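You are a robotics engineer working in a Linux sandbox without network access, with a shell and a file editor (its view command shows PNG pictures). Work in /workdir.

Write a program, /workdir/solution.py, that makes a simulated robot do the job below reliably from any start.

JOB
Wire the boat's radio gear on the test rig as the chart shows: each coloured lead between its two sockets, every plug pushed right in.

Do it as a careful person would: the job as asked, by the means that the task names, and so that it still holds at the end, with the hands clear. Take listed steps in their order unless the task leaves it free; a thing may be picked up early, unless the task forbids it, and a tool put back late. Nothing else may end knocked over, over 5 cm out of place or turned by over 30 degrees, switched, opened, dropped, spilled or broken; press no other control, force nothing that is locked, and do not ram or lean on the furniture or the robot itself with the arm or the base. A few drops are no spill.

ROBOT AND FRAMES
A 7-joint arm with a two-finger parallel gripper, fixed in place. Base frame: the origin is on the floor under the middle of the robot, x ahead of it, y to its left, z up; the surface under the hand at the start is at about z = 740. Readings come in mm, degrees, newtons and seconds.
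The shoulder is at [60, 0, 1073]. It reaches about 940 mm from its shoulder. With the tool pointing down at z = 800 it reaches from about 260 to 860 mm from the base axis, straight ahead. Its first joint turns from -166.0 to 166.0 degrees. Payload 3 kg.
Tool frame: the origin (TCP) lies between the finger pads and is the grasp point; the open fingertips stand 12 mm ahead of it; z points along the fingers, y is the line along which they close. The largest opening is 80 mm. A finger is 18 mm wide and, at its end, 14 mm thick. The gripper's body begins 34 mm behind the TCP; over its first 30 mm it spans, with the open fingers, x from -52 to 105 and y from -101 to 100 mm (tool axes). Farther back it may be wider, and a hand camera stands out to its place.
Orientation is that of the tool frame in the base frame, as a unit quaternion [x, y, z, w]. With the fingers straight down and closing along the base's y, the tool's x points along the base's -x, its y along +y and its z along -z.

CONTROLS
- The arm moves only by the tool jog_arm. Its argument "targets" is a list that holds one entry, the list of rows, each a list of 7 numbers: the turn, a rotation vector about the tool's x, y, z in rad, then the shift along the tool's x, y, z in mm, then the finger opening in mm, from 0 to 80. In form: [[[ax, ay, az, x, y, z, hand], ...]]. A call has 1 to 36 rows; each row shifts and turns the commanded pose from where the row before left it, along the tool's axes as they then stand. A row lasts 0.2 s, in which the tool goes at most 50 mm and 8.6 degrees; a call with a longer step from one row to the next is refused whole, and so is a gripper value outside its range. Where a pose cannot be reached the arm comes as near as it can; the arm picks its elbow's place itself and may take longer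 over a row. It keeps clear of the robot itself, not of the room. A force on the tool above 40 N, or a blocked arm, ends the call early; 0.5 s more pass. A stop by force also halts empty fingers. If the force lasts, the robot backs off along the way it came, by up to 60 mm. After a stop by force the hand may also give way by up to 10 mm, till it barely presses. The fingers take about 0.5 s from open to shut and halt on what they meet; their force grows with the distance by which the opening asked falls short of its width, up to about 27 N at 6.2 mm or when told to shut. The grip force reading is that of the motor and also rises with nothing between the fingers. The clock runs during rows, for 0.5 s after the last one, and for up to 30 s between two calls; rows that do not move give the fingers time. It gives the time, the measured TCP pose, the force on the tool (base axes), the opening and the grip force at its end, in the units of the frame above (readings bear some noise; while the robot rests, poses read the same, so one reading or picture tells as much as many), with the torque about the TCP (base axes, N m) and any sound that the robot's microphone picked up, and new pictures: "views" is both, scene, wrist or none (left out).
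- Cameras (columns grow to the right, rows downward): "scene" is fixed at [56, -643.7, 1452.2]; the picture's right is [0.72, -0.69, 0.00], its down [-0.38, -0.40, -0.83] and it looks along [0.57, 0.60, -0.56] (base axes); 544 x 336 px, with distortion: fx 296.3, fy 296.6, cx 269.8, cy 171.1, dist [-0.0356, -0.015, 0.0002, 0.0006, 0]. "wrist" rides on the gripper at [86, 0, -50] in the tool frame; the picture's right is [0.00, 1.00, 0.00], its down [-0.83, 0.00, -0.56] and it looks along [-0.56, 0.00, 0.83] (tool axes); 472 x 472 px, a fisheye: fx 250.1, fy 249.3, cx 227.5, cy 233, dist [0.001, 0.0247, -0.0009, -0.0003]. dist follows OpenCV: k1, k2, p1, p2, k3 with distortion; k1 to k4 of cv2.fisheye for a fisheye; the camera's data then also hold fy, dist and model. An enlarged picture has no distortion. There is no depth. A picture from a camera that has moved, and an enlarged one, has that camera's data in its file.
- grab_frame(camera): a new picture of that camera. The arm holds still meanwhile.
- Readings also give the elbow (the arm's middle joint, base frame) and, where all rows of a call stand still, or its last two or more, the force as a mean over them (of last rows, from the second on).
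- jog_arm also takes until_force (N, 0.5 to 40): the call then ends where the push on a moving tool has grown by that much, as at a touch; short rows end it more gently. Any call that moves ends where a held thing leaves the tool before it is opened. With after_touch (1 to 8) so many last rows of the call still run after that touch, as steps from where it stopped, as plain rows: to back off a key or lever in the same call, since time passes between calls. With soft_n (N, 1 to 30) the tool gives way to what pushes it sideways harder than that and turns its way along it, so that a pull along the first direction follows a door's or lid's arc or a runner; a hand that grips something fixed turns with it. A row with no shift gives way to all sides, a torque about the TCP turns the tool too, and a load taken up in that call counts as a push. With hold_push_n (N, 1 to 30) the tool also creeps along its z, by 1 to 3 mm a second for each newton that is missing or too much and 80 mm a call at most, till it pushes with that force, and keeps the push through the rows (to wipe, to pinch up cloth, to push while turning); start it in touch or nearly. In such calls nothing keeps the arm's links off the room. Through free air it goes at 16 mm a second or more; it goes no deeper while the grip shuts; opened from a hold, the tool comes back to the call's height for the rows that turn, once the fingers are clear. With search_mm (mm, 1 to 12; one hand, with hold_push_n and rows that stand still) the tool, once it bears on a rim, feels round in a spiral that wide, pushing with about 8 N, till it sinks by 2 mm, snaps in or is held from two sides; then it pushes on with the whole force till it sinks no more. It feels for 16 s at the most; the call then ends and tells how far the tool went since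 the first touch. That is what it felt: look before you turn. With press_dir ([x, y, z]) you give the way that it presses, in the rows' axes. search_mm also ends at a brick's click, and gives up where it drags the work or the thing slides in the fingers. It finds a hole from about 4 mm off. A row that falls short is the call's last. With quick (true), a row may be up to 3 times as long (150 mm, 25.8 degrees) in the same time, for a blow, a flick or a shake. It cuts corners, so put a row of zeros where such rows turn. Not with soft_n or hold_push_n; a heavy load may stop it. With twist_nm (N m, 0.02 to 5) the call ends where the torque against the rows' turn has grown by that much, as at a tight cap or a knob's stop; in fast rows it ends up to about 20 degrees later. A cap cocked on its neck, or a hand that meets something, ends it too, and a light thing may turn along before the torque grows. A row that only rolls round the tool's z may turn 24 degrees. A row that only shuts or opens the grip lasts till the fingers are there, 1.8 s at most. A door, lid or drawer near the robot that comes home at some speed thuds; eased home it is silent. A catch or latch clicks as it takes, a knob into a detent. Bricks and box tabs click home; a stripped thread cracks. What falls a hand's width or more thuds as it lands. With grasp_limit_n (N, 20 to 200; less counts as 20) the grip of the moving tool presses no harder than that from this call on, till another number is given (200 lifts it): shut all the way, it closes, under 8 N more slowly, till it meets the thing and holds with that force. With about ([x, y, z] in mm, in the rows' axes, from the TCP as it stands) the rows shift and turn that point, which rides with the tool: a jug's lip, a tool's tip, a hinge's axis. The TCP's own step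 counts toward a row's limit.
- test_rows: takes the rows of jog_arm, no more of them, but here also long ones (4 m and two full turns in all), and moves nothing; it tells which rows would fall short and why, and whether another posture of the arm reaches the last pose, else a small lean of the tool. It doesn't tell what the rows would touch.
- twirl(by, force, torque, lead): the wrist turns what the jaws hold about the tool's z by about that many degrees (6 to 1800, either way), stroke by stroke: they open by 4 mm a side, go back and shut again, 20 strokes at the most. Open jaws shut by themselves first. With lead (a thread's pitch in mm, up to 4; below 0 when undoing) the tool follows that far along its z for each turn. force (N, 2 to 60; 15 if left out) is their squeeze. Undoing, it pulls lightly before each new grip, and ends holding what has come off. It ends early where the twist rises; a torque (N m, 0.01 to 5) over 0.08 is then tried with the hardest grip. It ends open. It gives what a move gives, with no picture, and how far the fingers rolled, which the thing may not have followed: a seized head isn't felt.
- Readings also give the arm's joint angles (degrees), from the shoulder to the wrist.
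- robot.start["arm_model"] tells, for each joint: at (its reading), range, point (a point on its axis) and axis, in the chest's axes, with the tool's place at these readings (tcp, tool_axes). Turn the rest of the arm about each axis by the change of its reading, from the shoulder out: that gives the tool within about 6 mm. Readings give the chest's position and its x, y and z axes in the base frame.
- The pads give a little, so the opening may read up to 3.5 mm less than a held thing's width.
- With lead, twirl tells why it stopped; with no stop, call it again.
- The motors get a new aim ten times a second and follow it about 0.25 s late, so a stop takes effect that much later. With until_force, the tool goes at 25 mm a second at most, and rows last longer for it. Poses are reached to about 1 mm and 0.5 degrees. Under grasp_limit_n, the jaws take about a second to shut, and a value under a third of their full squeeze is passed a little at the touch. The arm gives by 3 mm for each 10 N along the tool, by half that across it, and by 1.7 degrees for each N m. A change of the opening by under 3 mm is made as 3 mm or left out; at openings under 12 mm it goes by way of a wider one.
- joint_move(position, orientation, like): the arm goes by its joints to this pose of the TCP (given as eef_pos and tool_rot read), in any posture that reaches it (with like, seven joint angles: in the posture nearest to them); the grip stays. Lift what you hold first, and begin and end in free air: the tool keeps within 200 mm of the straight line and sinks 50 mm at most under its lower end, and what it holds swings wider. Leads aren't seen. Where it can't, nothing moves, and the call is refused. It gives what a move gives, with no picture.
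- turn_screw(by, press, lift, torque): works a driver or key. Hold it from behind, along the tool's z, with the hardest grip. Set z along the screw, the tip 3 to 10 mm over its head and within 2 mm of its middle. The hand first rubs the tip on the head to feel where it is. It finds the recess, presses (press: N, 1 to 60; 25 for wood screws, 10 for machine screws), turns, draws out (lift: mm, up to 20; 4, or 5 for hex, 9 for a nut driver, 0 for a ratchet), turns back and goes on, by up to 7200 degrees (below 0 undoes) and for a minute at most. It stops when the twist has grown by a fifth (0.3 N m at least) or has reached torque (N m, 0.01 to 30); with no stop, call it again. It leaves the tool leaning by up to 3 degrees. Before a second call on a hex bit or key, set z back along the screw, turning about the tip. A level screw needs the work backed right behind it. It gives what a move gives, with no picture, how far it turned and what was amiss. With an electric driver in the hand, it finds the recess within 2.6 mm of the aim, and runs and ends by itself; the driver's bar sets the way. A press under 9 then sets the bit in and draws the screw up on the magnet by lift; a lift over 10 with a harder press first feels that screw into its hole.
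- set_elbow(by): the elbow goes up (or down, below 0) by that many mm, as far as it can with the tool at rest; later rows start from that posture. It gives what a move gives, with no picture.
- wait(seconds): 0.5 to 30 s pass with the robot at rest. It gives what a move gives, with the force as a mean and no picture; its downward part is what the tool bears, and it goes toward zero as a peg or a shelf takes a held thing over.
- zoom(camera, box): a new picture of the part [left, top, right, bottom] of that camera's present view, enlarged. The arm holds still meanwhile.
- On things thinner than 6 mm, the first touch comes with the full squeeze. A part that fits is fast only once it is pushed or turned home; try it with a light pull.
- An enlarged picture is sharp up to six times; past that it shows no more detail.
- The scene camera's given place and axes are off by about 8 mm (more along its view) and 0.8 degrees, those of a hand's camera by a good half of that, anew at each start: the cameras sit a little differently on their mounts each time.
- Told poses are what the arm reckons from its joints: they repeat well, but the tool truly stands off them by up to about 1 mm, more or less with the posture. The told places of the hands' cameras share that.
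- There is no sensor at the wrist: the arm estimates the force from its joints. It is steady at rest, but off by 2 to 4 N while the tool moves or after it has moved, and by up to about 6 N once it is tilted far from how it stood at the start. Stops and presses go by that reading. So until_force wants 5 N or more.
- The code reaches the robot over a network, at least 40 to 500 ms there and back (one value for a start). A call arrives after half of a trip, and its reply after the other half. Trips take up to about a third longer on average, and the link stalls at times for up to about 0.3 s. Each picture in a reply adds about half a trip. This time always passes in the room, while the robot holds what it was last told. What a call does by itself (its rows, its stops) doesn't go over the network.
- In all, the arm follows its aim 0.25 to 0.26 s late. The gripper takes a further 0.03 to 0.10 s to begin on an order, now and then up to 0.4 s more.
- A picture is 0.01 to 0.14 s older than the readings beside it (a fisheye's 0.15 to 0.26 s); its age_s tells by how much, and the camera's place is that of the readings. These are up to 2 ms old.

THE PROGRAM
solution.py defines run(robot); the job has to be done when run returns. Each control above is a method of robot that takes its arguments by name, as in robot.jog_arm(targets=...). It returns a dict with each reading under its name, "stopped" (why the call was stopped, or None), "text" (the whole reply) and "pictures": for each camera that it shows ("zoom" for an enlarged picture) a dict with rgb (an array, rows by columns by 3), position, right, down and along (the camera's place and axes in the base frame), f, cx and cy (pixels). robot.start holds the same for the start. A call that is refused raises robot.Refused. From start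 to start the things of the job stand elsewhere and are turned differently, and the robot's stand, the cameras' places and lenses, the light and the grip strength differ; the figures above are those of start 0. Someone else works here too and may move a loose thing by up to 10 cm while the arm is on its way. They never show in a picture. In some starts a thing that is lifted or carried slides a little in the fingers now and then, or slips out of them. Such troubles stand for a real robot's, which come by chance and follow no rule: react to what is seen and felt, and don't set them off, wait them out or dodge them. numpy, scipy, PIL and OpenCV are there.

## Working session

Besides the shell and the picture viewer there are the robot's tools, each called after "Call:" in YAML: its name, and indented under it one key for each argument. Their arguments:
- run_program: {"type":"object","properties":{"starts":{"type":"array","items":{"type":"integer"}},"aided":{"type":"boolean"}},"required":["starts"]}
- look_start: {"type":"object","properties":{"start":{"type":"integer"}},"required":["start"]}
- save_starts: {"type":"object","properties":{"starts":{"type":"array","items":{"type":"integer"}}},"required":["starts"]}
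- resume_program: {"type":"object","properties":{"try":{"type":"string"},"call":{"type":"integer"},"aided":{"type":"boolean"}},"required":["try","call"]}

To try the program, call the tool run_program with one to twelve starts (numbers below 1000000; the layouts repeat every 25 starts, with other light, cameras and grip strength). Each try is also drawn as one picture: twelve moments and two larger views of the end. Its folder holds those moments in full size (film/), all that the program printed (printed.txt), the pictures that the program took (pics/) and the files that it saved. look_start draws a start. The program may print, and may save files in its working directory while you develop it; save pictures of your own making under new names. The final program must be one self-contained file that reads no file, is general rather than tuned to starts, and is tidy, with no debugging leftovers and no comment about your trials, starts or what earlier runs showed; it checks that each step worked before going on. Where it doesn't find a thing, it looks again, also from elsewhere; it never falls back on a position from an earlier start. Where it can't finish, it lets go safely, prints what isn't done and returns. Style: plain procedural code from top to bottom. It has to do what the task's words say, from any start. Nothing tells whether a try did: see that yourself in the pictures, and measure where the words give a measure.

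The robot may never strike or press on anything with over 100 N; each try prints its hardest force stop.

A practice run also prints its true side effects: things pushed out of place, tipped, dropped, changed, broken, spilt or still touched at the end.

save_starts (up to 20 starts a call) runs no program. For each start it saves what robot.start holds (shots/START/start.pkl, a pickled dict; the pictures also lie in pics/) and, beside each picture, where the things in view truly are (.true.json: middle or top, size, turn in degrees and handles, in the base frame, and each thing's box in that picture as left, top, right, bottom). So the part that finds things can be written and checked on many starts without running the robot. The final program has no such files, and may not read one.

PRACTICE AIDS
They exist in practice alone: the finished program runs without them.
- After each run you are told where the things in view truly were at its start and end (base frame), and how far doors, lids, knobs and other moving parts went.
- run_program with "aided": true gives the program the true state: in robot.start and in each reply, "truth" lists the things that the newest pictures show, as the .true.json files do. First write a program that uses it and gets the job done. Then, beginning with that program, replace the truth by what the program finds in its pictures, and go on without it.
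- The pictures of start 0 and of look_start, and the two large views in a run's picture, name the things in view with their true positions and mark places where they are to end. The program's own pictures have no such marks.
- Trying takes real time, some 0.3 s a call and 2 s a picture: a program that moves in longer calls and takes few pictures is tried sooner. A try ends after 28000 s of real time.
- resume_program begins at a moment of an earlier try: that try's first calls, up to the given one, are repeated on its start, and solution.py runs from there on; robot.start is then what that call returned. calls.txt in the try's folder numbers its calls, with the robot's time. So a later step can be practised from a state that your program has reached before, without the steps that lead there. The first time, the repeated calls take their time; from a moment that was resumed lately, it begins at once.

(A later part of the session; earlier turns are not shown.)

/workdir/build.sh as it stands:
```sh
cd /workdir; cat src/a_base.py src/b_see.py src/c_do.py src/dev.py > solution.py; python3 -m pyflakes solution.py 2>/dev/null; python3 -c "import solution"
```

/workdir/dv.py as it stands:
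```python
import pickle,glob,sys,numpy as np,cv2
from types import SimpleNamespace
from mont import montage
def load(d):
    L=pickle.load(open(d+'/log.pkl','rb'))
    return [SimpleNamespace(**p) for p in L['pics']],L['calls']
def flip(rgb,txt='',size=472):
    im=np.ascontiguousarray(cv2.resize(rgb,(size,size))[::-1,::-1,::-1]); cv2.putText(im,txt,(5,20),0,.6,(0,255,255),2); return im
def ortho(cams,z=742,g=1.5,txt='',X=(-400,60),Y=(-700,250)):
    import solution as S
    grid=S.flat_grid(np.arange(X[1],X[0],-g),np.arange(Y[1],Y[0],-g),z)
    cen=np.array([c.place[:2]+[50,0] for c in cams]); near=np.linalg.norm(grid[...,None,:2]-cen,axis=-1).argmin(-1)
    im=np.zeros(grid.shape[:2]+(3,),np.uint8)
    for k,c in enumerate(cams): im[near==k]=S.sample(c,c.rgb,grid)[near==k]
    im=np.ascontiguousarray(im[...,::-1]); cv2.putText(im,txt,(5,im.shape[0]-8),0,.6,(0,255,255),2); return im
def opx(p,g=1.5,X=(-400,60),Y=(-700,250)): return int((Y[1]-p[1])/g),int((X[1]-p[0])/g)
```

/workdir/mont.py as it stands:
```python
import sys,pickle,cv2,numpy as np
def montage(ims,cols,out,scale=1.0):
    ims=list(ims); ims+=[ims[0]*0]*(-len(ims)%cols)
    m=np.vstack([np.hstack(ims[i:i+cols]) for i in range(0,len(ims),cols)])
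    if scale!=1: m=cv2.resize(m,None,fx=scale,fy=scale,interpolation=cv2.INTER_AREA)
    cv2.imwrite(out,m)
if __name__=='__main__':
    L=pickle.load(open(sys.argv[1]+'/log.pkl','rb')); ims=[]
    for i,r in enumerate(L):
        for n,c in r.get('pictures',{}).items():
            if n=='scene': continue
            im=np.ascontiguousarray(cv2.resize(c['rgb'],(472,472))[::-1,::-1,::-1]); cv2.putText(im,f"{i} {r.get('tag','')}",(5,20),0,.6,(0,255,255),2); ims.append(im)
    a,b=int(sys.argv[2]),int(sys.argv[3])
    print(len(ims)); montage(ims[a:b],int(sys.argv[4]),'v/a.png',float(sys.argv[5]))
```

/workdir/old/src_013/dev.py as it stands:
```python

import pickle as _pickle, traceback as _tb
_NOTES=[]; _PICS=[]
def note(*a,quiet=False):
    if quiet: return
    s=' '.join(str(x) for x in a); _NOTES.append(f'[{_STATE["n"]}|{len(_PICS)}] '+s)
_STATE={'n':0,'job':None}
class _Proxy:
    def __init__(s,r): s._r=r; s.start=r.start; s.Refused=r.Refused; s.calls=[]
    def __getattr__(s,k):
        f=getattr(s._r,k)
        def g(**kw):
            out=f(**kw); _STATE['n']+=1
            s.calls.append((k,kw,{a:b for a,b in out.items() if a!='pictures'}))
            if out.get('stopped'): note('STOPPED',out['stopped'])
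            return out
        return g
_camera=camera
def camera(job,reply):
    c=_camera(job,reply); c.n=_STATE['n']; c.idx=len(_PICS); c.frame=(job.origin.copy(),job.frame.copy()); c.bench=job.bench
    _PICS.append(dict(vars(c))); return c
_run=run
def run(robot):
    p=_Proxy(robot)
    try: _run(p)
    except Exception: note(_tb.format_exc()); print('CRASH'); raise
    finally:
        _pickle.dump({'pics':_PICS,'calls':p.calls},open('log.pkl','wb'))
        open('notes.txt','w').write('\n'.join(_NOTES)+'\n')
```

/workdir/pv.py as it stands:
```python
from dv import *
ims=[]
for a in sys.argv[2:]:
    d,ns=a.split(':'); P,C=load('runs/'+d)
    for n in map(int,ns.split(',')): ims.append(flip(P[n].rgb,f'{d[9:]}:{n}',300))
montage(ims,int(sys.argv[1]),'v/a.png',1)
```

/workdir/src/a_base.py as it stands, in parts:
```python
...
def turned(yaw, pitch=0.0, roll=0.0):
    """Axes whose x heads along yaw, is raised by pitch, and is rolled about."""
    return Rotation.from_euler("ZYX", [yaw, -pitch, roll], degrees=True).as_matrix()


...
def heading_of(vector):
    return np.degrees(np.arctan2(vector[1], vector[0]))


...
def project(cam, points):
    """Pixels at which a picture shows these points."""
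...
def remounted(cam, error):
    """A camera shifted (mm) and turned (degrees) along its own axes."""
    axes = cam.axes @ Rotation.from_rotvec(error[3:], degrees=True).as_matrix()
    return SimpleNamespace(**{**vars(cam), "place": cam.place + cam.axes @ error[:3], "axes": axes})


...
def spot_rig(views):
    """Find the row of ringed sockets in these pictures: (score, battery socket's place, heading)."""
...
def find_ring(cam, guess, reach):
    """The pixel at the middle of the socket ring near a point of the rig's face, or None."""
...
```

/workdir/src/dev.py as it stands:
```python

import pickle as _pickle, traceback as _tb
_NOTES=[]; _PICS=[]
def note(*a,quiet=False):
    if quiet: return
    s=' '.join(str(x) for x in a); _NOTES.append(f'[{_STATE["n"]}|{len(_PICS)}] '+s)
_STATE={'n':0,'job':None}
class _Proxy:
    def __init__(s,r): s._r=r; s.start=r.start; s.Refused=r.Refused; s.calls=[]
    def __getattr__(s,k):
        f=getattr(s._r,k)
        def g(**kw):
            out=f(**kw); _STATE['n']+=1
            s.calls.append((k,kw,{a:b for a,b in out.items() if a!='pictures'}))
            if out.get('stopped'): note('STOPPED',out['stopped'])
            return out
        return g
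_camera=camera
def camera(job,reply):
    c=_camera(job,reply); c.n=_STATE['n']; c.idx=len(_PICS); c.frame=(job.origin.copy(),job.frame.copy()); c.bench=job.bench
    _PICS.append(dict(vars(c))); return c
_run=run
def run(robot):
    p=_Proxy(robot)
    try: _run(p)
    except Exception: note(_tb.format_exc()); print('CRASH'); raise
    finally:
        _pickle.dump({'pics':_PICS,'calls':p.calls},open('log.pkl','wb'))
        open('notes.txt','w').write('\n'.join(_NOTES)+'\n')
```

```bash
cd /workdir; cat > po.py <<'E'
from dv import *
for d in sys.argv[1:]:
    try: P,C=load(d)
    except Exception as e: print(d,'--'); continue
    J=np.array([o['joint angles'] for k,kw,o in C if 'joint angles' in o]); E=np.array([o['elbow'] for k,kw,o in C if 'elbow' in o])
    n=sum('out of reach' in o['text'] for k,kw,o in C)
    print(d[5:].ljust(14),'first',J[0].round().astype(int),'j1',J[:,0].min().round(),J[:,0].max().round(),'j2',J[:,1].min().round(),J[:,1].max().round(),'j3',J[:,2].min().round(),J[:,2].max().round(),'j4',J[:,3].max().round(),'j6',J[:,5].min().round(),'j7',J[:,6].min().round(),J[:,6].max().round(),'elbow z',E[:,2].min().round(),np.median(E[:,2]).round(),'short',n)
E
python3 po.py runs/027_* runs/021_* runs/019_*
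```

```text
027_start102   first [ 60 -53 -54 171 -69  39  45] j1 60.0 165.0 j2 -99.0 -19.0 j3 -140.0 -54.0 j4 171.0 j6 23.0 j7 -95.0 120.0 elbow z 1014.0 1129.0 short 375
027_start118   first [-22 -34 -11 174 -17  16  11] j1 -93.0 64.0 j2 -34.0 65.0 j3 -39.0 91.0 j4 174.0 j6 0.0 j7 -112.0 119.0 elbow z 1133.0 1291.0 short 0
027_start122   first [ 60  -4  -3 147  -1  12   1] j1 -105.0 60.0 j2 -8.0 72.0 j3 -35.0 92.0 j4 165.0 j6 -4.0 j7 -132.0 119.0 elbow z 1118.0 1303.0 short 0
027_start123   first [ 85 -11  -1 155  -1  12   1] j1 -42.0 91.0 j2 -11.0 69.0 j3 -36.0 71.0 j4 155.0 j6 8.0 j7 -108.0 117.0 elbow z 1115.0 1292.0 short 0
027_start130   first [-25 -41 -33 174 -47  24  31] j1 -36.0 50.0 j2 -41.0 54.0 j3 -42.0 31.0 j4 174.0 j6 -4.0 j7 -128.0 104.0 elbow z 1198.0 1310.0 short 0
027_start144   first [-18 -21 -35 160 -35  15  25] j1 -71.0 8.0 j2 -21.0 71.0 j3 -56.0 15.0 j4 160.0 j6 5.0 j7 -131.0 101.0 elbow z 1102.0 1284.0 short 0
027_start145   first [ 32 -15  -4 158  -3  11   3] j1 -19.0 68.0 j2 -15.0 74.0 j3 -28.0 41.0 j4 158.0 j6 6.0 j7 -126.0 113.0 elbow z 1081.0 1288.0 short 0
027_start150   first [ -3 -18 -28 159 -26  13  18] j1 -26.0 164.0 j2 -86.0 64.0 j3 -163.0 42.0 j4 166.0 j6 2.0 j7 -142.0 120.0 elbow z 1074.0 1287.0 short 28
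027_start22    first [ 60 -12  -6 155  -5  12   3] j1 -112.0 68.0 j2 -12.0 71.0 j3 -38.0 95.0 j4 165.0 j6 -4.0 j7 -125.0 119.0 elbow z 1121.0 1303.0 short 0
027_start60    first [ 39 -11  -4 154  -2  12   2] j1 -146.0 39.0 j2 -45.0 39.0 j3 -11.0 144.0 j4 170.0 j6 8.0 j7 -65.0 85.0 elbow z 1251.0 1315.0 short 0
021_start28    first [ 29 -15  70 123  16  63  90] j1 -31.0 91.0 j2 -15.0 79.0 j3 -26.0 73.0 j4 154.0 j6 4.0 j7 -102.0 119.0 elbow z 1064.0 1270.0 short 0
021_start56    first [ 77 -19   1 139   0  61  78] j1 -6.0 102.0 j2 -19.0 77.0 j3 -35.0 48.0 j4 153.0 j6 4.0 j7 -114.0 118.0 elbow z 1062.0 1296.0 short 0
021_start57    first [-20 -28  -2 146  -1  62 -21] j1 -84.0 44.0 j2 -28.0 54.0 j3 -26.0 85.0 j4 166.0 j6 -1.0 j7 -122.0 118.0 elbow z 1193.0 1300.0 short 0
021_start58    first [-22 -28  -1 138  -1  69 -23] j1 -119.0 31.0 j2 -28.0 60.0 j3 -16.0 104.0 j4 164.0 j6 1.0 j7 -112.0 119.0 elbow z 1179.0 1299.0 short 0
021_start59    first [ 75 -22   9 144   4  58  81] j1 -8.0 85.0 j2 -22.0 72.0 j3 -22.0 51.0 j4 153.0 j6 5.0 j7 -105.0 119.0 elbow z 1089.0 1276.0 short 0
021_start60    first [ 34 -12   1 126   0  66  35] j1 24.0 47.0 j2 -12.0 -5.0 j3 -16.0 15.0 j4 148.0 j6 26.0 j7 -97.0 97.0 elbow z 1394.0 1397.0 short 0
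021_start61    first [  1 -12   0 124   0  68   1] j1 -149.0 23.0 j2 -78.0 50.0 j3 -2.0 148.0 j4 171.0 j6 0.0 j7 -133.0 80.0 elbow z 1096.0 1260.0 short 0
021_start62    first [ 52  -4   0 124   0  61  52] j1 -72.0 52.0 j2 -9.0 52.0 j3 -36.0 74.0 j4 166.0 j6 -4.0 j7 -125.0 83.0 elbow z 1204.0 1308.0 short 0
021_start63    first [  0 -44 -11 156  -8  68  -5] j1 -80.0 37.0 j2 -44.0 52.0 j3 -25.0 90.0 j4 165.0 j6 -5.0 j7 -121.0 119.0 elbow z 1205.0 1319.0 short 0
021_start64    first [ -6 -39  -2 150  -1  69  -7] j1 -76.0 65.0 j2 -39.0 60.0 j3 -57.0 64.0 j4 168.0 j6 -3.0 j7 -121.0 99.0 elbow z 1161.0 1311.0 short 0
021_start65    first [ 43 -28   1 138   1  70  44] j1 -47.0 48.0 j2 -28.0 68.0 j3 -35.0 55.0 j4 165.0 j6 -4.0 j7 -115.0 118.0 elbow z 1120.0 1309.0 short 0
021_start66    first [-25 -32  -2 141  -1  71 -26] j1 -112.0 56.0 j2 -32.0 57.0 j3 -36.0 106.0 j4 168.0 j6 3.0 j7 -124.0 119.0 elbow z 1185.0 1307.0 short 0
019_start28    first [ 29 -15  70 123  16  63  90] j1 -24.0 88.0 j2 -15.0 80.0 j3 -24.0 70.0 j4 153.0 j6 6.0 j7 -94.0 118.0 elbow z 1052.0 1282.0 short 0
019_start45    first [ 60  -5   2 118   0  66  61] j1 7.0 84.0 j2 -5.0 73.0 j3 -37.0 33.0 j4 153.0 j6 4.0 j7 -129.0 89.0 elbow z 1086.0 1289.0 short 0
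019_start50    first [ 60  -5   2 117   0  68  62] j1 -51.0 66.0 j2 -6.0 65.0 j3 -36.0 52.0 j4 166.0 j6 -5.0 j7 -128.0 119.0 elbow z 1134.0 1312.0 short 0
019_start51    first [ 44 -18   2 138   1  60  46] j1 -164.0 44.0 j2 -85.0 57.0 j3 -42.0 145.0 j4 165.0 j6 -2.0 j7 -166.0 71.0 elbow z 1087.0 1280.0 short 0
019_start52    first [  7 -31   1 144   0  67   8] j1 -40.0 54.0 j2 -31.0 74.0 j3 -16.0 74.0 j4 150.0 j6 8.0 j7 -126.0 113.0 elbow z 1081.0 1276.0 short 0
019_start53    first [ 46 -12   1 126   0  65  47] j1 -6.0 92.0 j2 -12.0 77.0 j3 -28.0 51.0 j4 153.0 j6 3.0 j7 -99.0 119.0 elbow z 1066.0 1287.0 short 0
019_start54    first [ 68 -13  -6 128  -2  65  62] j1 -3.0 94.0 j2 -13.0 76.0 j3 -29.0 43.0 j4 153.0 j6 5.0 j7 -116.0 118.0 elbow z 1071.0 1284.0 short 0
019_start55    first [ 24 -32   2 148   1  64  25] j1 -44.0 43.0 j2 -32.0 53.0 j3 -43.0 39.0 j4 170.0 j6 -4.0 j7 -121.0 110.0 elbow z 1198.0 1316.0 short 0
```

```bash
cd /workdir; cat > po2.py <<'E'
from dv import *
W,H=1400,170
im=np.full((H*(len(sys.argv)-1),W,3),255,np.uint8)
for r,d in enumerate(sys.argv[1:]):
    P,C=load('runs/'+d)
    R=[o for k,kw,o in C if 'joint angles' in o][:460]
    J=np.array([o['joint angles'] for o in R]); p=np.array([o['eef_pos'] for o in R])
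    hd=np.degrees(np.arctan2(p[:,1],p[:,0]-60)); rad=np.hypot(p[:,0]-60,p[:,1])
    y0=r*H+H//2; cv2.line(im,(0,y0),(W,y0),(200,200,200)); cv2.line(im,(0,r*H),(W,r*H),(0,0,0))
    for v,c in ((J[:,0]-hd,(0,0,255)),(J[:,1],(0,160,0)),(J[:,2],(255,0,0)),((rad-450)/2,(0,0,0))):
        cv2.polylines(im,[np.c_[np.arange(len(v))*3,y0-v*0.45].astype(np.int32)],False,c,1)
    cv2.putText(im,d,(5,r*H+15),0,.5,(0,0,0),1)
cv2.imwrite('v/a.png',im)
E
python3 po2.py 027_start150 021_start61 019_start51 027_start22 021_start66 027_start60
```

```text
(no output)
```

View /workdir/v/a.png

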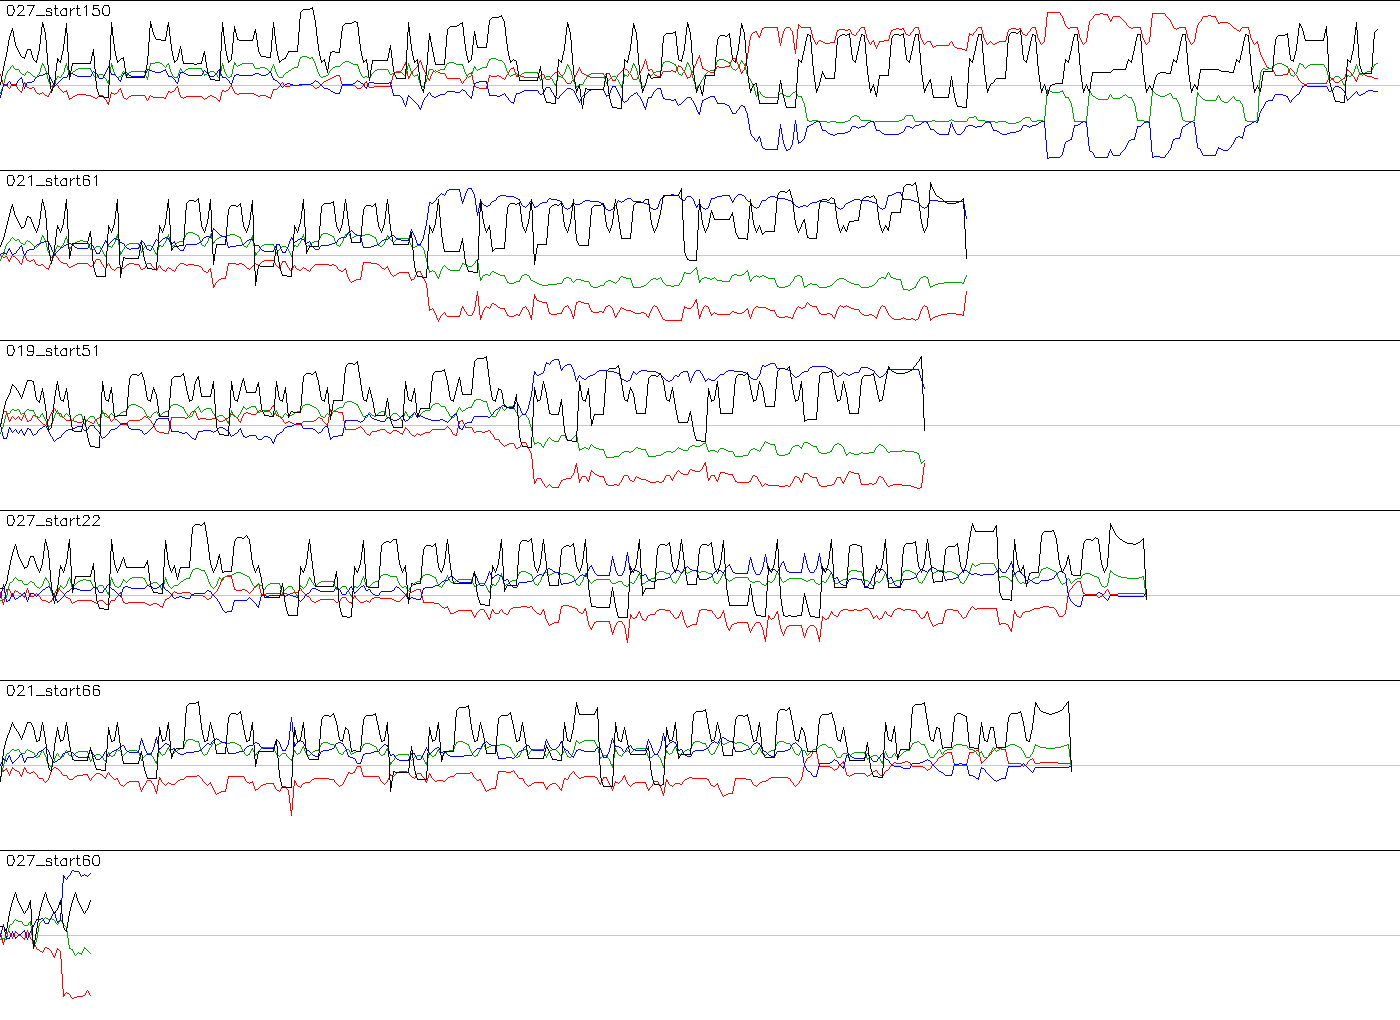

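```bash
cd /workdir; cp solution.py old/sol_027b.py; cat > solution.py <<'E'
import numpy as np
def run(robot):
    def show(t,o): print(t,o['time'],o['eef_pos'],o['tool_rot'],o['joint angles'],o['elbow'],o['stopped'],'|',[l for l in o['text'].split('\n') if l.split(':')[0] not in ('time','eef_pos','tool_rot','contact_force','wrist_torque','finger_gap','finger_force','joint angles','elbow','chest position','chest axes','mean force')])
    o=robot.start; show('start',o)
    o=robot.set_elbow(by=300); show('elbow',o)
    o=robot.set_elbow(by=300); show('elbow',o)
    h=np.degrees(np.arctan2(o['eef_pos'][1],o['eef_pos'][0]-60))
    try:
        o=robot.joint_move(position=o['eef_pos'],orientation=o['tool_rot'],like=[h,20,0,120,0,50,0]); show('joint',o)
    except robot.Refused as e: print('refused',e)
    o=robot.set_elbow(by=300); show('elbow',o)
E
cat runs/027_start102/calls.txt | sed -n 20,34p | cut -c1-100; grep -n "SCENE" runs/021_start66/notes.txt | cut -c1-40 | head -20
```

```text
20 41.7 s jog_arm
21 43.0 s jog_arm
22 44.4 s jog_arm
23 46.7 s jog_arm
24 49.6 s jog_arm
25 52.5 s jog_arm
26 56.0 s jog_arm
27 58.7 s jog_arm
28 61.0 s jog_arm
29 62.3 s jog_arm
30 65.9 s jog_arm
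31 68.3 s jog_arm
32 71.2 s jog_arm
33 74.1 s jog_arm
34 82.3 s jog_arm
2:[23|22] SCENE [] r79(-142,23,15|0.80)(
17:[42|28] SCENE [] r79(-142,23,15|0.81)
27:[61|34] SCENE [] r79(-142,24,15|0.80)
38:[78|41] SCENE [11] r79(-142,23,16|0.7
49:[95|48] SCENE [8, 11] r79(-142,23,15|
60:[114|54] SCENE [8, 11] r79(-142,23,15
71:[131|61] SCENE [4, 8, 11] r79(-142,23
82:[148|68] SCENE [4, 6, 8, 11] r79(-142
92:[167|74] SCENE [4, 6, 8, 11] r79(-141
103:[184|81] SCENE [4, 6, 8, 10, 11] r79
114:[201|88] SCENE [4, 6, 7, 8, 10, 11] 
125:[220|94] SCENE [4, 6, 7, 8, 10, 11] 
131:[239|100] SCENE [4, 6, 7, 8, 10, 11]
137:[258|106] SCENE [4, 6, 7, 8, 10, 11]
144:[275|113] SCENE [4, 6, 7, 8, 9, 10, 
151:[292|120] SCENE [4, 5, 6, 7, 8, 9, 1
158:[309|127] SCENE [1, 4, 5, 6, 7, 8, 9
165:[326|134] SCENE [1, 3, 4, 5, 6, 7, 8
171:[345|140] SCENE [1, 3, 4, 5, 6, 7, 8
178:[362|147] SCENE [0, 1, 3, 4, 5, 6, 7
```

Call:
resume_program:
  try: "027_start102"
  call: 28

```text
start 102: the program ran to its end; ended at 70 s after 4 calls; force stops 0; side effects: none; picture: runs/028_start102/film.png
truly, at the start (base frame, mm): red lead middle [348.0, 480.0, 743.0]; red plug middle [394.0, 554.0, 746.0], turned -49.0 degrees; red plug middle [429.0, 515.0, 746.0], turned -49.0 degrees; yellow lead middle [388.0, 637.0, 743.0]; yellow plug middle [403.0, 723.0, 746.0], turned -28.0 degrees; yellow plug middle [449.0, 699.0, 746.0], turned -28.0 degrees; white lead middle [500.0, 360.0, 744.0]; white plug middle [531.0, 442.0, 747.0], turned -37.0 degrees; white plug middle [572.0, 410.0, 746.0], turned -38.0 degrees; orange lead middle [511.0, 435.0, 743.0]; orange plug middle [541.0, 517.0, 746.0], turned -38.0 degrees; orange plug middle [582.0, 485.0, 746.0], turned -38.0 degrees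; blue lead middle [733.0, 105.0, 743.0]; blue plug middle [781.0, 178.0, 746.0], turned -50.0 degrees; blue plug middle [814.0, 138.0, 746.0], turned -50.0 degrees; green lead middle [625.0, 303.0, 743.0]
truly, at the end (base frame, mm): red lead middle [348.0, 480.0, 743.0]; red plug middle [394.0, 554.0, 746.0], turned -49.0 degrees; red plug middle [429.0, 515.0, 746.0], turned -49.0 degrees; yellow lead middle [388.0, 637.0, 743.0]; yellow plug middle [403.0, 723.0, 746.0], turned -28.0 degrees; yellow plug middle [449.0, 699.0, 746.0], turned -28.0 degrees; white lead middle [500.0, 360.0, 744.0]; white plug middle [531.0, 442.0, 747.0], turned -37.0 degrees; white plug middle [572.0, 410.0, 746.0], turned -38.0 degrees; orange lead middle [511.0, 435.0, 743.0]; orange plug middle [541.0, 517.0, 746.0], turned -38.0 degrees; orange plug middle [582.0, 485.0, 746.0], turned -38.0 degrees; blue lead middle [733.0, 105.0, 743.0]; blue plug middle [781.0, 178.0, 746.0], turned -50.0 degrees; blue plug middle [814.0, 138.0, 746.0], turned -50.0 degrees; green lead middle [625.0, 303.0, 743.0]
start 61.0 [507.8, 421.1, 929.8] [-0.38, 0.921, -0.033, -0.081] [164.0, -78.0, -90.0, 97.1, -72.2, 96.6, 36.2] [380.1, -5.9, 1139.0] None | ['out of reach, approached as far as the arm can: row 6 (row 6: joint 1 at its end (1 is at the shoulder); short by 34.0 mm and 0.0 degrees)', "joints allow a turn about the tool's z of: [80.0, -240.0]"]
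elbow 62.5 [507.8, 420.7, 930.0] [-0.381, 0.92, -0.034, -0.081] [163.9, -74.1, -92.8, 97.3, -68.7, 93.5, 35.2] [375.9, -5.2, 1156.0] None | ['out of reach, approached as far as the arm can: row 1']
elbow 63.7 [507.8, 420.7, 930.0] [-0.381, 0.92, -0.033, -0.082] [163.9, -74.1, -92.8, 97.3, -68.7, 93.5, 35.2] [375.9, -5.2, 1156.0] None | ['out of reach, approached as far as the arm can: row 1']
joint 68.6 [507.6, 420.6, 930.1] [-0.381, 0.92, -0.033, -0.083] [43.1, 25.8, 0.2, 102.3, -0.2, 62.2, -1.6] [215.2, 145.0, 1322.0] None | []
elbow 69.9 [507.8, 420.7, 930.3] [-0.381, 0.92, -0.033, -0.083] [43.1, 25.8, 0.2, 102.3, -0.2, 62.2, -1.6] [215.2, 145.0, 1322.0] None | ['out of reach, approached as far as the arm can: row 1']
```

```bash
cd /workdir; sh build.sh; cat > mr.py <<'E'
from dv import *
import solution as S, json
from scipy.optimize import least_squares
d=sys.argv[1]; P,C=load(d); rig=json.load(open('rigs.json'))[str(int(d.split('start')[1])%25)]
wide=[p for p in P if p.fisheye is not None]
for g in range(0,int(sys.argv[2])*8,8):
    views=wide[g:g+8]; o,F=views[0].frame
    print('frame',o.round(1),round(S.heading_of(F[:,0]),2),'true in frame',(F.T@(np.array([*rig[:2],0])-o)).round(1))
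    def sockets(fit): return fit[:3] + np.outer(S.SOCKET_Y, S.turned(fit[3])[:, 1])
    def misfit(fit, seen):
        cams, places = [S.remounted(cam, fit[4:]) for cam in views], sockets(fit)
        off = [(S.project(cams[v], places[k]) - pixel) * np.linalg.norm(places[k] - cams[v].place) / cams[v].focal / 0.3 for v, k, pixel in seen]
        return np.r_[np.ravel(off), fit[4:7] / 4.0, fit[7:] / 0.5, (fit[2] - 763) / 0.3]
    fit = np.r_[0, 0, 763, np.zeros(7)]
    for reach in (15, 6, 4):
        seen = [(v, k, S.find_ring(S.remounted(cam, fit[4:]), place, reach)) for v, cam in enumerate(views) for k, place in enumerate(sockets(fit)) if np.linalg.norm(place - cam.place) < 290]
        n=len(seen); seen = [s for s in seen if s[2] is not None]
        r=least_squares(misfit, fit, args=(seen,), loss="soft_l1"); fit=r.x
        print(reach,n,len(seen),np.bincount([s[0] for s in seen],minlength=8),fit.round(2),np.median(abs(r.fun)).round(2))
E
python3 mr.py runs/027_start60 3; python3 mr.py runs/027_start145 1;python3 mr.py runs/027_start118 1; python3 pv.py 4 027_start60:12,13,14,15,16,17,18,19
```

```text
frame [728.2 319.6   0. ] -0.91 true in frame [13.9 -2.4  0. ]
15 59 7 [1 3 0 0 3 0 0 0] [ 1.5060e+01 -2.0400e+00  7.6298e+02  8.6000e-01  1.5600e+00  8.0800e+00
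 -7.2200e+00 -4.8000e-01 -6.0000e-02 -4.0000e-01] 0.09
6 55 38 [5 3 4 6 5 5 5 5] [ 1.4770e+01 -1.1500e+00  7.6332e+02  9.1000e-01  1.9800e+00  7.9200e+00
 -7.5500e+00 -5.0000e-01  2.0000e-02 -4.9000e-01] 0.29
4 55 38 [5 3 4 6 5 5 5 5] [ 1.4780e+01 -1.1400e+00  7.6331e+02  9.0000e-01  1.9800e+00  7.9300e+00
 -7.5500e+00 -4.9000e-01  2.0000e-02 -4.9000e-01] 0.29
frame [729.  318.3   0. ] -0.9 true in frame [13.  -1.1  0. ]
15 59 14 [3 3 0 0 4 2 2 0] [ 1.4270e+01  2.6000e-01  7.6291e+02  8.8000e-01  2.2800e+00  7.4600e+00
 -6.9000e+00 -6.1000e-01 -1.0000e-02 -4.4000e-01] 0.13
6 55 38 [5 3 4 6 5 5 5 5] [ 1.4290e+01  3.9000e-01  7.6306e+02  8.3000e-01  2.0600e+00  7.1500e+00
 -6.9300e+00 -6.6000e-01  4.0000e-02 -4.6000e-01] 0.33
4 55 38 [5 3 4 6 5 5 5 5] [ 1.4280e+01  3.9000e-01  7.6306e+02  8.3000e-01  2.0700e+00  7.1400e+00
 -6.9300e+00 -6.7000e-01  4.0000e-02 -4.6000e-01] 0.33
frame [728.2 317.3   0. ] -0.81 true in frame [13.8 -0.1  0. ]
15 59 7 [2 1 0 0 3 1 0 0] [ 1.2930e+01  1.6300e+00  7.6302e+02  1.0900e+00  1.8400e+00  7.1400e+00
 -6.9700e+00 -6.4000e-01  7.0000e-02 -6.5000e-01] 0.15
6 55 37 [5 3 4 6 5 5 4 5] [ 1.487e+01  1.350e+00  7.634e+02  8.000e-01  2.000e+00  7.870e+00
 -7.430e+00 -5.600e-01  5.000e-02 -4.700e-01] 0.35
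4 55 37 [5 3 4 6 5 5 4 5] [ 1.487e+01  1.340e+00  7.634e+02  8.000e-01  2.000e+00  7.850e+00
 -7.430e+00 -5.600e-01  5.000e-02 -4.700e-01] 0.36
frame [473.3 635.7   0. ] 45.44 true in frame [8.5 3.2 0. ]
15 59 22 [4 1 0 2 3 4 4 4] [ 8.5000e+00  2.5400e+00  7.6302e+02 -3.9000e-01 -6.3000e-01  3.4400e+00
 -1.3920e+01 -5.0000e-02  2.8000e-01  1.8000e-01] 0.27
6 58 41 [6 4 5 8 3 4 4 7] [ 8.6700e+00  2.3200e+00  7.6304e+02 -4.2000e-01 -8.3000e-01  3.1800e+00
 -1.3970e+01 -1.1000e-01  3.0000e-01  2.5000e-01] 0.34
4 58 41 [6 4 5 8 3 4 4 7] [ 8.6700e+00  2.3100e+00  7.6304e+02 -4.2000e-01 -8.4000e-01  3.1900e+00
 -1.3970e+01 -1.1000e-01  3.0000e-01  2.5000e-01] 0.33
frame [742. 415.   0.] 0.23 true in frame [1. 2. 0.]
15 59 43 [6 4 4 8 4 5 5 7] [ 3.2000e-01  3.3300e+00  7.6312e+02 -2.2000e-01  2.9800e+00 -2.0000e-02
 -1.7100e+00 -3.0000e-02  3.0000e-02  6.0000e-02] 0.34
6 59 42 [5 4 4 8 4 5 5 7] [ 3.2000e-01  3.3100e+00  7.6313e+02 -2.2000e-01  2.9700e+00  5.0000e-02
 -1.7300e+00 -1.0000e-02  3.0000e-02  6.0000e-02] 0.34
4 59 42 [5 4 4 8 4 5 5 7] [ 3.2000e-01  3.3200e+00  7.6313e+02 -2.2000e-01  2.9700e+00  6.0000e-02
 -1.7300e+00 -1.0000e-02  3.0000e-02  6.0000e-02] 0.34
```

View /workdir/v/a.png

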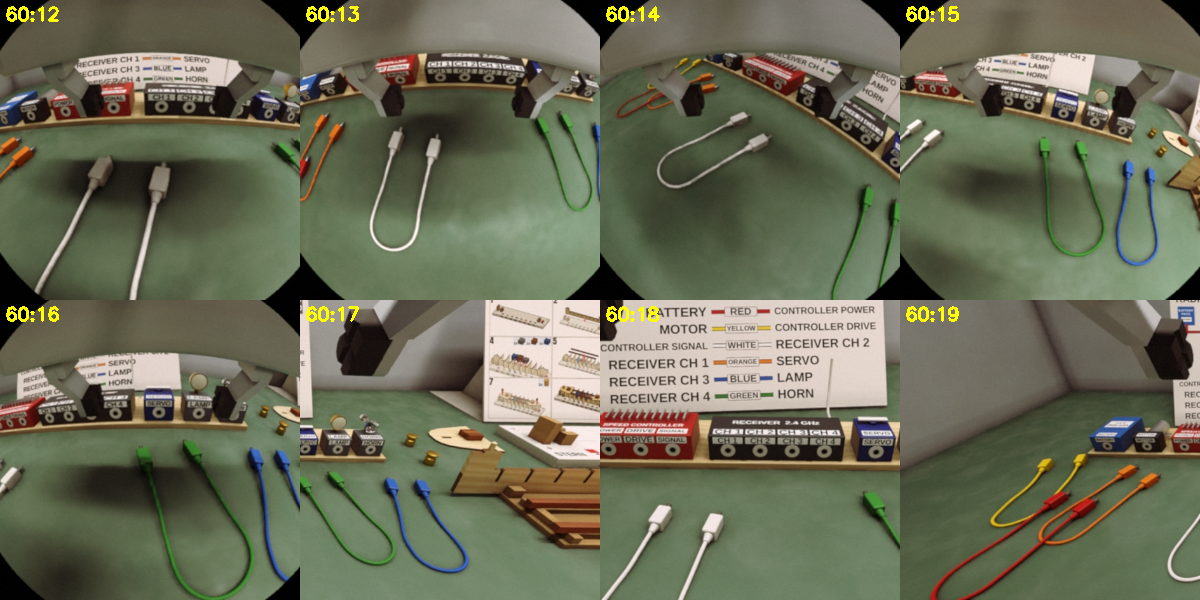

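```bash
cd /workdir; nproc; cat > mc.py <<'E'
from dv import *
import solution as S, json, pickle
from scipy.optimize import least_squares
from multiprocessing import Pool
cv2.setNumThreads(1)
def solve(views,fit,reaches,loss,prior=4.0):
    def sockets(fit): return fit[:3] + np.outer(S.SOCKET_Y, S.turned(fit[3])[:, 1])
    def misfit(fit, seen):
        cams, places = [S.remounted(cam, fit[4:]) for cam in views], sockets(fit)
        off = [(S.project(cams[v], places[k]) - pixel) * np.linalg.norm(places[k] - cams[v].place) / cams[v].focal / 0.3 for v, k, pixel in seen]
        return np.r_[np.ravel(off), fit[4:7] / prior, fit[7:] / 0.5, (fit[2] - 763) / 0.3]
    ns=[]
    for reach in reaches:
        seen = [(v, k, S.find_ring(S.remounted(cam, fit[4:]), place, reach)) for v, cam in enumerate(views) for k, place in enumerate(sockets(fit)) if np.linalg.norm(place - cam.place) < 290]
        seen = [s for s in seen if s[2] is not None]; ns.append(len(seen))
        r=least_squares(misfit, fit, args=(seen,), loss=loss); fit=r.x
    return fit,ns,np.median(abs(r.fun))
def one(a):
    d,seed=a
    P,C=load(d); k=[i for i,p in enumerate(P) if p.fisheye is not None][0]
    views=P[k:k+8]; front=P[k-3:k]; o,F=views[0].frame; o1,F1=front[0].frame
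    for c in front:
        c.place=F.T@(o1+F1@c.place-o); c.axes=F.T@F1@c.axes
    true,_,_=solve(views,np.r_[0,0,763,np.zeros(7)],(15,15,6,4),'soft_l1')
    dice=np.random.default_rng(seed*977+int(d.split('start')[1])); err=dice.normal(size=6)*[5,5,11,.6,.6,.6]
    V=[S.remounted(S.remounted(c,true[4:]),err) for c in views]; Fr=[S.remounted(S.remounted(c,true[4:]),err) for c in front]
    sc,org,yaw=S.spot_rig(Fr); init=np.r_[org[:2],763,yaw,np.zeros(6)]
    out=[]
    for reaches,loss in SCHEMES:
        f,ns,m=solve(V,init,reaches,loss); e=np.linalg.norm((f-true)[:3]); out.append((round(e,1),ns,round(m,1)))
    return d[9:],err.round(1),round(sc,1),(init-true)[[0,1,3]].round(1),out
SCHEMES=[((15,15,6,4),'soft_l1'),((22,17,8,4),'soft_l1'),((30,17,8,4),'soft_l1')]
if __name__=='__main__':
    jobs=[(d,s) for d in sorted(glob.glob('runs/027_*')) if '102' not in d for s in range(5)]
    with Pool(4) as p:
        for r in p.imap(one,jobs): print(*r,flush=True)
E
time python3 mc.py 2>&1 | sed 's/np.float64//g' | cut -c1-220
```

```text
2
start118 [-2.7  2.4  1.3 -1.2  0.2 -0.1] 10.3 [16.2 -1.7  0.4] [((0.0), [31, 42, 42, 42], (0.4)), ((0.0), [31, 42, 42, 42], (0.4)), ((0.0), [32, 42, 42, 42], (0.4))]
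start118 [10.   1.5 -5.8 -0.2 -0.1 -0.7] 9.6 [-1.2  8.1  1.2] [((0.0), [41, 42, 42, 42], (0.4)), ((0.0), [41, 42, 42, 42], (0.4)), ((0.0), [41, 42, 42, 42], (0.4))]
start118 [ -4.2  -2.5 -12.9  -0.6   0.   -0.6] 9.8 [-2.1 -4.9  1. ] [((0.0), [29, 41, 41, 41], (0.3)), ((0.0), [29, 41, 41, 41], (0.3)), ((0.0), [30, 41, 41, 41], (0.3))]
start118 [15.7 -5.7  5.2  1.5 -0.   0.1] 9.0 [-22.3  15.3  -0.3] [((0.0), [5, 29, 42, 42], (0.4)), ((0.0), [5, 32, 42, 42], (0.4)), ((0.0), [5, 32, 42, 42], (0.4))]
start118 [-6.3 -1.8  1.8  0.4 -0.5  0.2] 10.3 [-4.9 -9.8 -0.3] [((0.0), [41, 42, 42, 42], (0.4)), ((0.0), [41, 42, 42, 42], (0.4)), ((0.0), [41, 42, 42, 42], (0.4))]
start122 [-9.  -2.4  0.2  0.6 -0.6 -0.1] 10.3 [ -8.2 -13.3  -0.1] [((0.1), [45, 50, 50, 50], (0.3)), ((0.1), [45, 50, 50, 50], (0.3)), ((0.1), [43, 51, 50, 50], (0.3))]
start122 [ -5.9  -2.7 -14.2   0.4  -0.7  -0.8] 9.1 [-15.  -12.    1.2] [((0.0), [40, 47, 47, 47], (0.3)), ((0.0), [46, 47, 47, 47], (0.3)), ((0.0), [46, 47, 47, 47], (0.3))]
start122 [-0.5  8.8 -0.5  0.5 -0.3 -0.5] 10.2 [ 6.7 -2.6  0.6] [((0.1), [48, 50, 50, 51], (0.3)), ((0.1), [48, 50, 50, 51], (0.3)), ((0.1), [47, 51, 51, 51], (0.3))]
start122 [-0.5  0.3  2.9  0.3  0.  -0. ] 10.7 [-1.4 -0.5  0.1] [((0.1), [50, 51, 51, 51], (0.2)), ((0.1), [50, 51, 51, 51], (0.2)), ((0.1), [50, 51, 51, 51], (0.2))]
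start122 [-0.9  7.4  3.7 -0.1  0.2 -1.1] 10.0 [ 7.  -0.4  1.6] [((0.1), [46, 51, 51, 51], (0.3)), ((0.1), [46, 51, 51, 51], (0.3)), ((0.1), [47, 51, 51, 51], (0.3))]
start123 [-4.9 -1.8 14.2  0.1  0.6  0.3] 9.5 [-1.8  0.4 -0.5] [((0.1), [27, 44, 44, 44], (0.4)), ((0.1), [27, 44, 44, 44], (0.4)), ((0.1), [29, 44, 44, 44], (0.4))]
start123 [-2.5  4.4 11.8  0.  -0.9  0.3] 9.8 [ 9.4 -9.3 -0.5] [((0.0), [38, 42, 42, 42], (0.4)), ((0.0), [38, 42, 42, 42], (0.4)), ((0.0), [39, 42, 42, 42], (0.4))]
start123 [-6.6 -9.9 12.1  1.2  0.5  0.9] 5.0 [-19.7  58.7  -1.5] [((61.9), [0, 0, 0, 0], (0.0)), ((61.9), [0, 0, 0, 0], (0.0)), ((61.9), [0, 0, 0, 0], (0.0))]
start123 [  3.    8.8 -11.6   0.9  -0.    0. ] 10.3 [ 4.8  2.8 -0.1] [((0.1), [37, 39, 39, 39], (0.4)), ((0.1), [37, 39, 39, 39], (0.4)), ((0.1), [37, 39, 39, 39], (0.4))]
start123 [-3.1 -2.7 -9.6  0.9 -0.2 -0.3] 10.0 [-16.3  -5.1   0.4] [((0.0), [39, 39, 39, 39], (0.4)), ((0.0), [39, 39, 39, 39], (0.4)), ((0.0), [41, 39, 39, 39], (0.4))]
start130 [ 1.2  4.7 -8.2  0.1  0.   0.9] 9.9 [11.9  2.9 -1.3] [((0.1), [43, 47, 47, 47], (0.4)), ((0.1), [43, 47, 47, 47], (0.4)), ((0.1), [42, 47, 47, 47], (0.4))]
start130 [ 6.2 -0.4 -8.3 -0.4 -0.6 -0.3] 9.7 [ 0.8 -0.   0.5] [((0.1), [42, 46, 46, 46], (0.4)), ((0.1), [43, 46, 46, 46], (0.4)), ((0.1), [43, 46, 46, 46], (0.4))]
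start130 [-6.6 -1.1 -4.8  1.4  0.2  0.3] 9.7 [-13.8  -4.3  -0.3] [((0.1), [44, 46, 46, 46], (0.4)), ((0.1), [44, 46, 46, 46], (0.4)), ((0.1), [45, 46, 46, 46], (0.4))]
start130 [  0.5   0.3 -16.5  -0.2  -0.4   0.5] 9.7 [ 5.  -0.8 -0.8] [((0.1), [32, 45, 45, 45], (0.4)), ((0.1), [32, 45, 45, 45], (0.4)), ((0.1), [32, 45, 45, 45], (0.4))]
start130 [ 4.1  1.4 -3.4  0.5  0.6  0.5] 9.5 [ 0.4 10.6 -0.7] [((0.1), [45, 47, 47, 47], (0.4)), ((0.1), [45, 47, 47, 47], (0.4)), ((0.1), [45, 47, 47, 47], (0.4))]
start144 [-2.8 -3.1 -2.4  0.4  0.1  0.2] 9.3 [-9.3 -3.4 -0.2] [((0.1), [45, 45, 45, 45], (0.4)), ((0.1), [45, 45, 45, 45], (0.4)), ((0.1), [45, 45, 45, 45], (0.4))]
start144 [ 0.1  3.   6.7 -0.2 -0.4  0.5] 9.5 [14.5 -1.9 -0.9] [((0.0), [45, 47, 47, 47], (0.4)), ((0.0), [45, 47, 47, 47], (0.4)), ((0.0), [44, 47, 47, 47], (0.4))]
start144 [-2.5  4.6  4.2  0.   0.5 -0.1] 9.0 [ 6.9 -0.2  0.4] [((0.0), [45, 47, 47, 47], (0.3)), ((0.0), [45, 47, 47, 47], (0.3)), ((0.0), [44, 47, 47, 47], (0.3))]
start144 [-3.4 -0.3  1.5  0.2  0.5  0.9] 8.9 [ 5.3  3.3 -1.4] [((0.1), [46, 45, 45, 45], (0.4)), ((0.1), [46, 45, 45, 45], (0.4)), ((0.1), [47, 45, 45, 45], (0.4))]
start144 [-0.2 -6.4  1.  -0.6 -1.2  0.1] 8.7 [-3.9 -8.1 -0.2] [((0.0), [47, 45, 45, 45], (0.3)), ((0.0), [47, 45, 45, 45], (0.3)), ((0.0), [47, 45, 45, 45], (0.3))]
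start145 [ -7.1   1.  -23.2  -0.4  -0.1  -0.3] 9.1 [ 4.1 -8.3  0.4] [((0.2), [7, 34, 34, 34], (0.4)), ((0.2), [7, 34, 34, 34], (0.4)), ((0.2), [7, 34, 34, 34], (0.4))]
start145 [-4.6  6.9 13.7 -0.5  1.8  1. ] 7.8 [24.1  9.1 -1.5] [((0.0), [32, 41, 41, 41], (0.4)), ((0.0), [40, 42, 41, 41], (0.4)), ((0.0), [44, 41, 41, 41], (0.4))]
start145 [  4.4   5.1 -14.1  -0.1   0.5   0.9] 9.0 [16.6 10.4 -1.4] [((0.1), [20, 38, 38, 38], (0.4)), ((0.1), [20, 38, 38, 38], (0.4)), ((0.1), [23, 37, 38, 38], (0.4))]
start145 [-5.  11.8 13.5 -0.3 -0.3  0.1] 10.2 [25.1 -6.5 -0.4] [((0.0), [28, 41, 41, 41], (0.3)), ((0.0), [33, 41, 41, 41], (0.3)), ((0.0), [35, 41, 41, 41], (0.3))]
start145 [-2.8  6.8  8.8 -0.1 -0.3  0.3] 10.2 [15.  -5.1 -0.5] [((0.0), [37, 41, 41, 41], (0.3)), ((0.0), [37, 41, 41, 41], (0.3)), ((0.0), [38, 41, 41, 41], (0.3))]
start150 [ 0.3  4.5  4.7  1.  -0.5 -1.2] 9.5 [-8.7 -5.6  1.5] [((0.2), [45, 46, 46, 46], (0.5)), ((0.2), [45, 46, 46, 46], (0.5)), ((0.2), [46, 46, 46, 46], (0.5))]
start150 [ 4.4 -6.2 -5.5  0.3 -0.2 -1.3] 9.6 [-23.9   0.1   1.9] [((0.1), [41, 42, 42, 42], (0.4)), ((0.1), [44, 42, 42, 42], (0.4)), ((0.1), [45, 42, 42, 42], (0.4))]
start150 [ 3.1 -5.  10.3 -1.2 -0.6  0.4] 10.4 [ 7.8 -0.  -0.6] [((0.1), [45, 46, 46, 46], (0.5)), ((0.1), [45, 46, 46, 46], (0.5)), ((0.1), [45, 46, 46, 46], (0.5))]
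start150 [ 7.8 -4.4 15.6 -0.4  0.7  1.2] 8.4 [ 6.  15.5 -1.7] [((0.1), [22, 46, 46, 46], (0.5)), ((0.1), [33, 46, 46, 46], (0.5)), ((0.1), [37, 47, 46, 46], (0.5))]
start150 [ 1.1 -1.4 -0.7 -0.3  1.6  0.5] 9.1 [ 1.5 13.5 -0.2] [((0.0), [43, 44, 44, 44], (0.3)), ((0.0), [43, 44, 44, 44], (0.3)), ((0.0), [46, 44, 44, 44], (0.3))]
start22 [ -7.   -6.  -14.3  -0.4   0.9  -1. ] 9.9 [-14.2  -3.2   1.8] [((0.2), [39, 41, 41, 41], (0.5)), ((0.2), [39, 41, 41, 41], (0.5)), ((0.2), [40, 41, 41, 41], (0.5))]
start22 [  3.8  -2.5 -22.6  -0.    0.3  -0.3] 10.0 [-9.9  5.2  0.6] [((0.2), [29, 39, 39, 39], (0.5)), ((0.2), [37, 39, 39, 39], (0.5)), ((0.2), [37, 39, 39, 39], (0.5))]
start22 [ 3.7 -8.3  1.6  0.4  0.1  0.8] 9.8 [-10.7   8.2  -1.4] [((0.1), [26, 44, 43, 43], (0.4)), ((0.1), [30, 43, 43, 43], (0.4)), ((0.1), [31, 44, 43, 43], (0.4))]
start22 [ 4.2  2.3  5.3 -0.5  0.1  0.7] 9.8 [15.4  7.4 -1.1] [((0.1), [42, 45, 45, 45], (0.4)), ((0.1), [42, 45, 45, 45], (0.4)), ((0.1), [41, 45, 45, 45], (0.4))]
start22 [ -1.7  -1.9 -11.1   1.2  -0.5  -0.1] 9.6 [-18.4  -5.8   0.2] [((0.1), [35, 43, 43, 43], (0.4)), ((0.1), [44, 43, 43, 43], (0.4)), ((0.1), [45, 43, 43, 43], (0.4))]
start60 [-5.3 -1.8  8.9 -0.8 -0.8  0.6] 10.1 [11.7 -9.7 -1.2] [((0.0), [38, 38, 38, 38], (0.3)), ((0.0), [38, 38, 38, 38], (0.3)), ((0.0), [37, 38, 38, 38], (0.3))]
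start60 [ 3.5 -6.2 -9.9  0.6  0.4  0.1] 10.0 [-18.7   8.   -0.1] [((0.0), [34, 35, 35, 35], (0.3)), ((0.0), [36, 35, 35, 35], (0.3)), ((0.0), [39, 35, 35, 35], (0.3))]
start60 [-3.4  6.5  1.8 -0.2  0.5 -0.7] 9.9 [9.6 0.  1.1] [((0.0), [32, 38, 38, 38], (0.3)), ((0.0), [32, 38, 38, 38], (0.3)), ((0.0), [32, 38, 38, 38], (0.3))]
start60 [ 3.8  2.6 -6.4  1.3  0.7  0.7] 8.8 [-5.4 11.7 -1.2] [((0.1), [34, 36, 36, 36], (0.3)), ((0.1), [36, 36, 36, 36], (0.3)), ((0.1), [38, 36, 36, 36], (0.3))]
start60 [ 5.7  2.6 11.1 -0.5 -0.5  0.8] 9.9 [17.9  4.2 -1.5] [((0.0), [38, 38, 38, 38], (0.3)), ((0.0), [38, 38, 38, 38], (0.3)), ((0.0), [38, 38, 38, 38], (0.3))]
real	6m44.944s
user	12m50.644s
sys	0m12.582s
```

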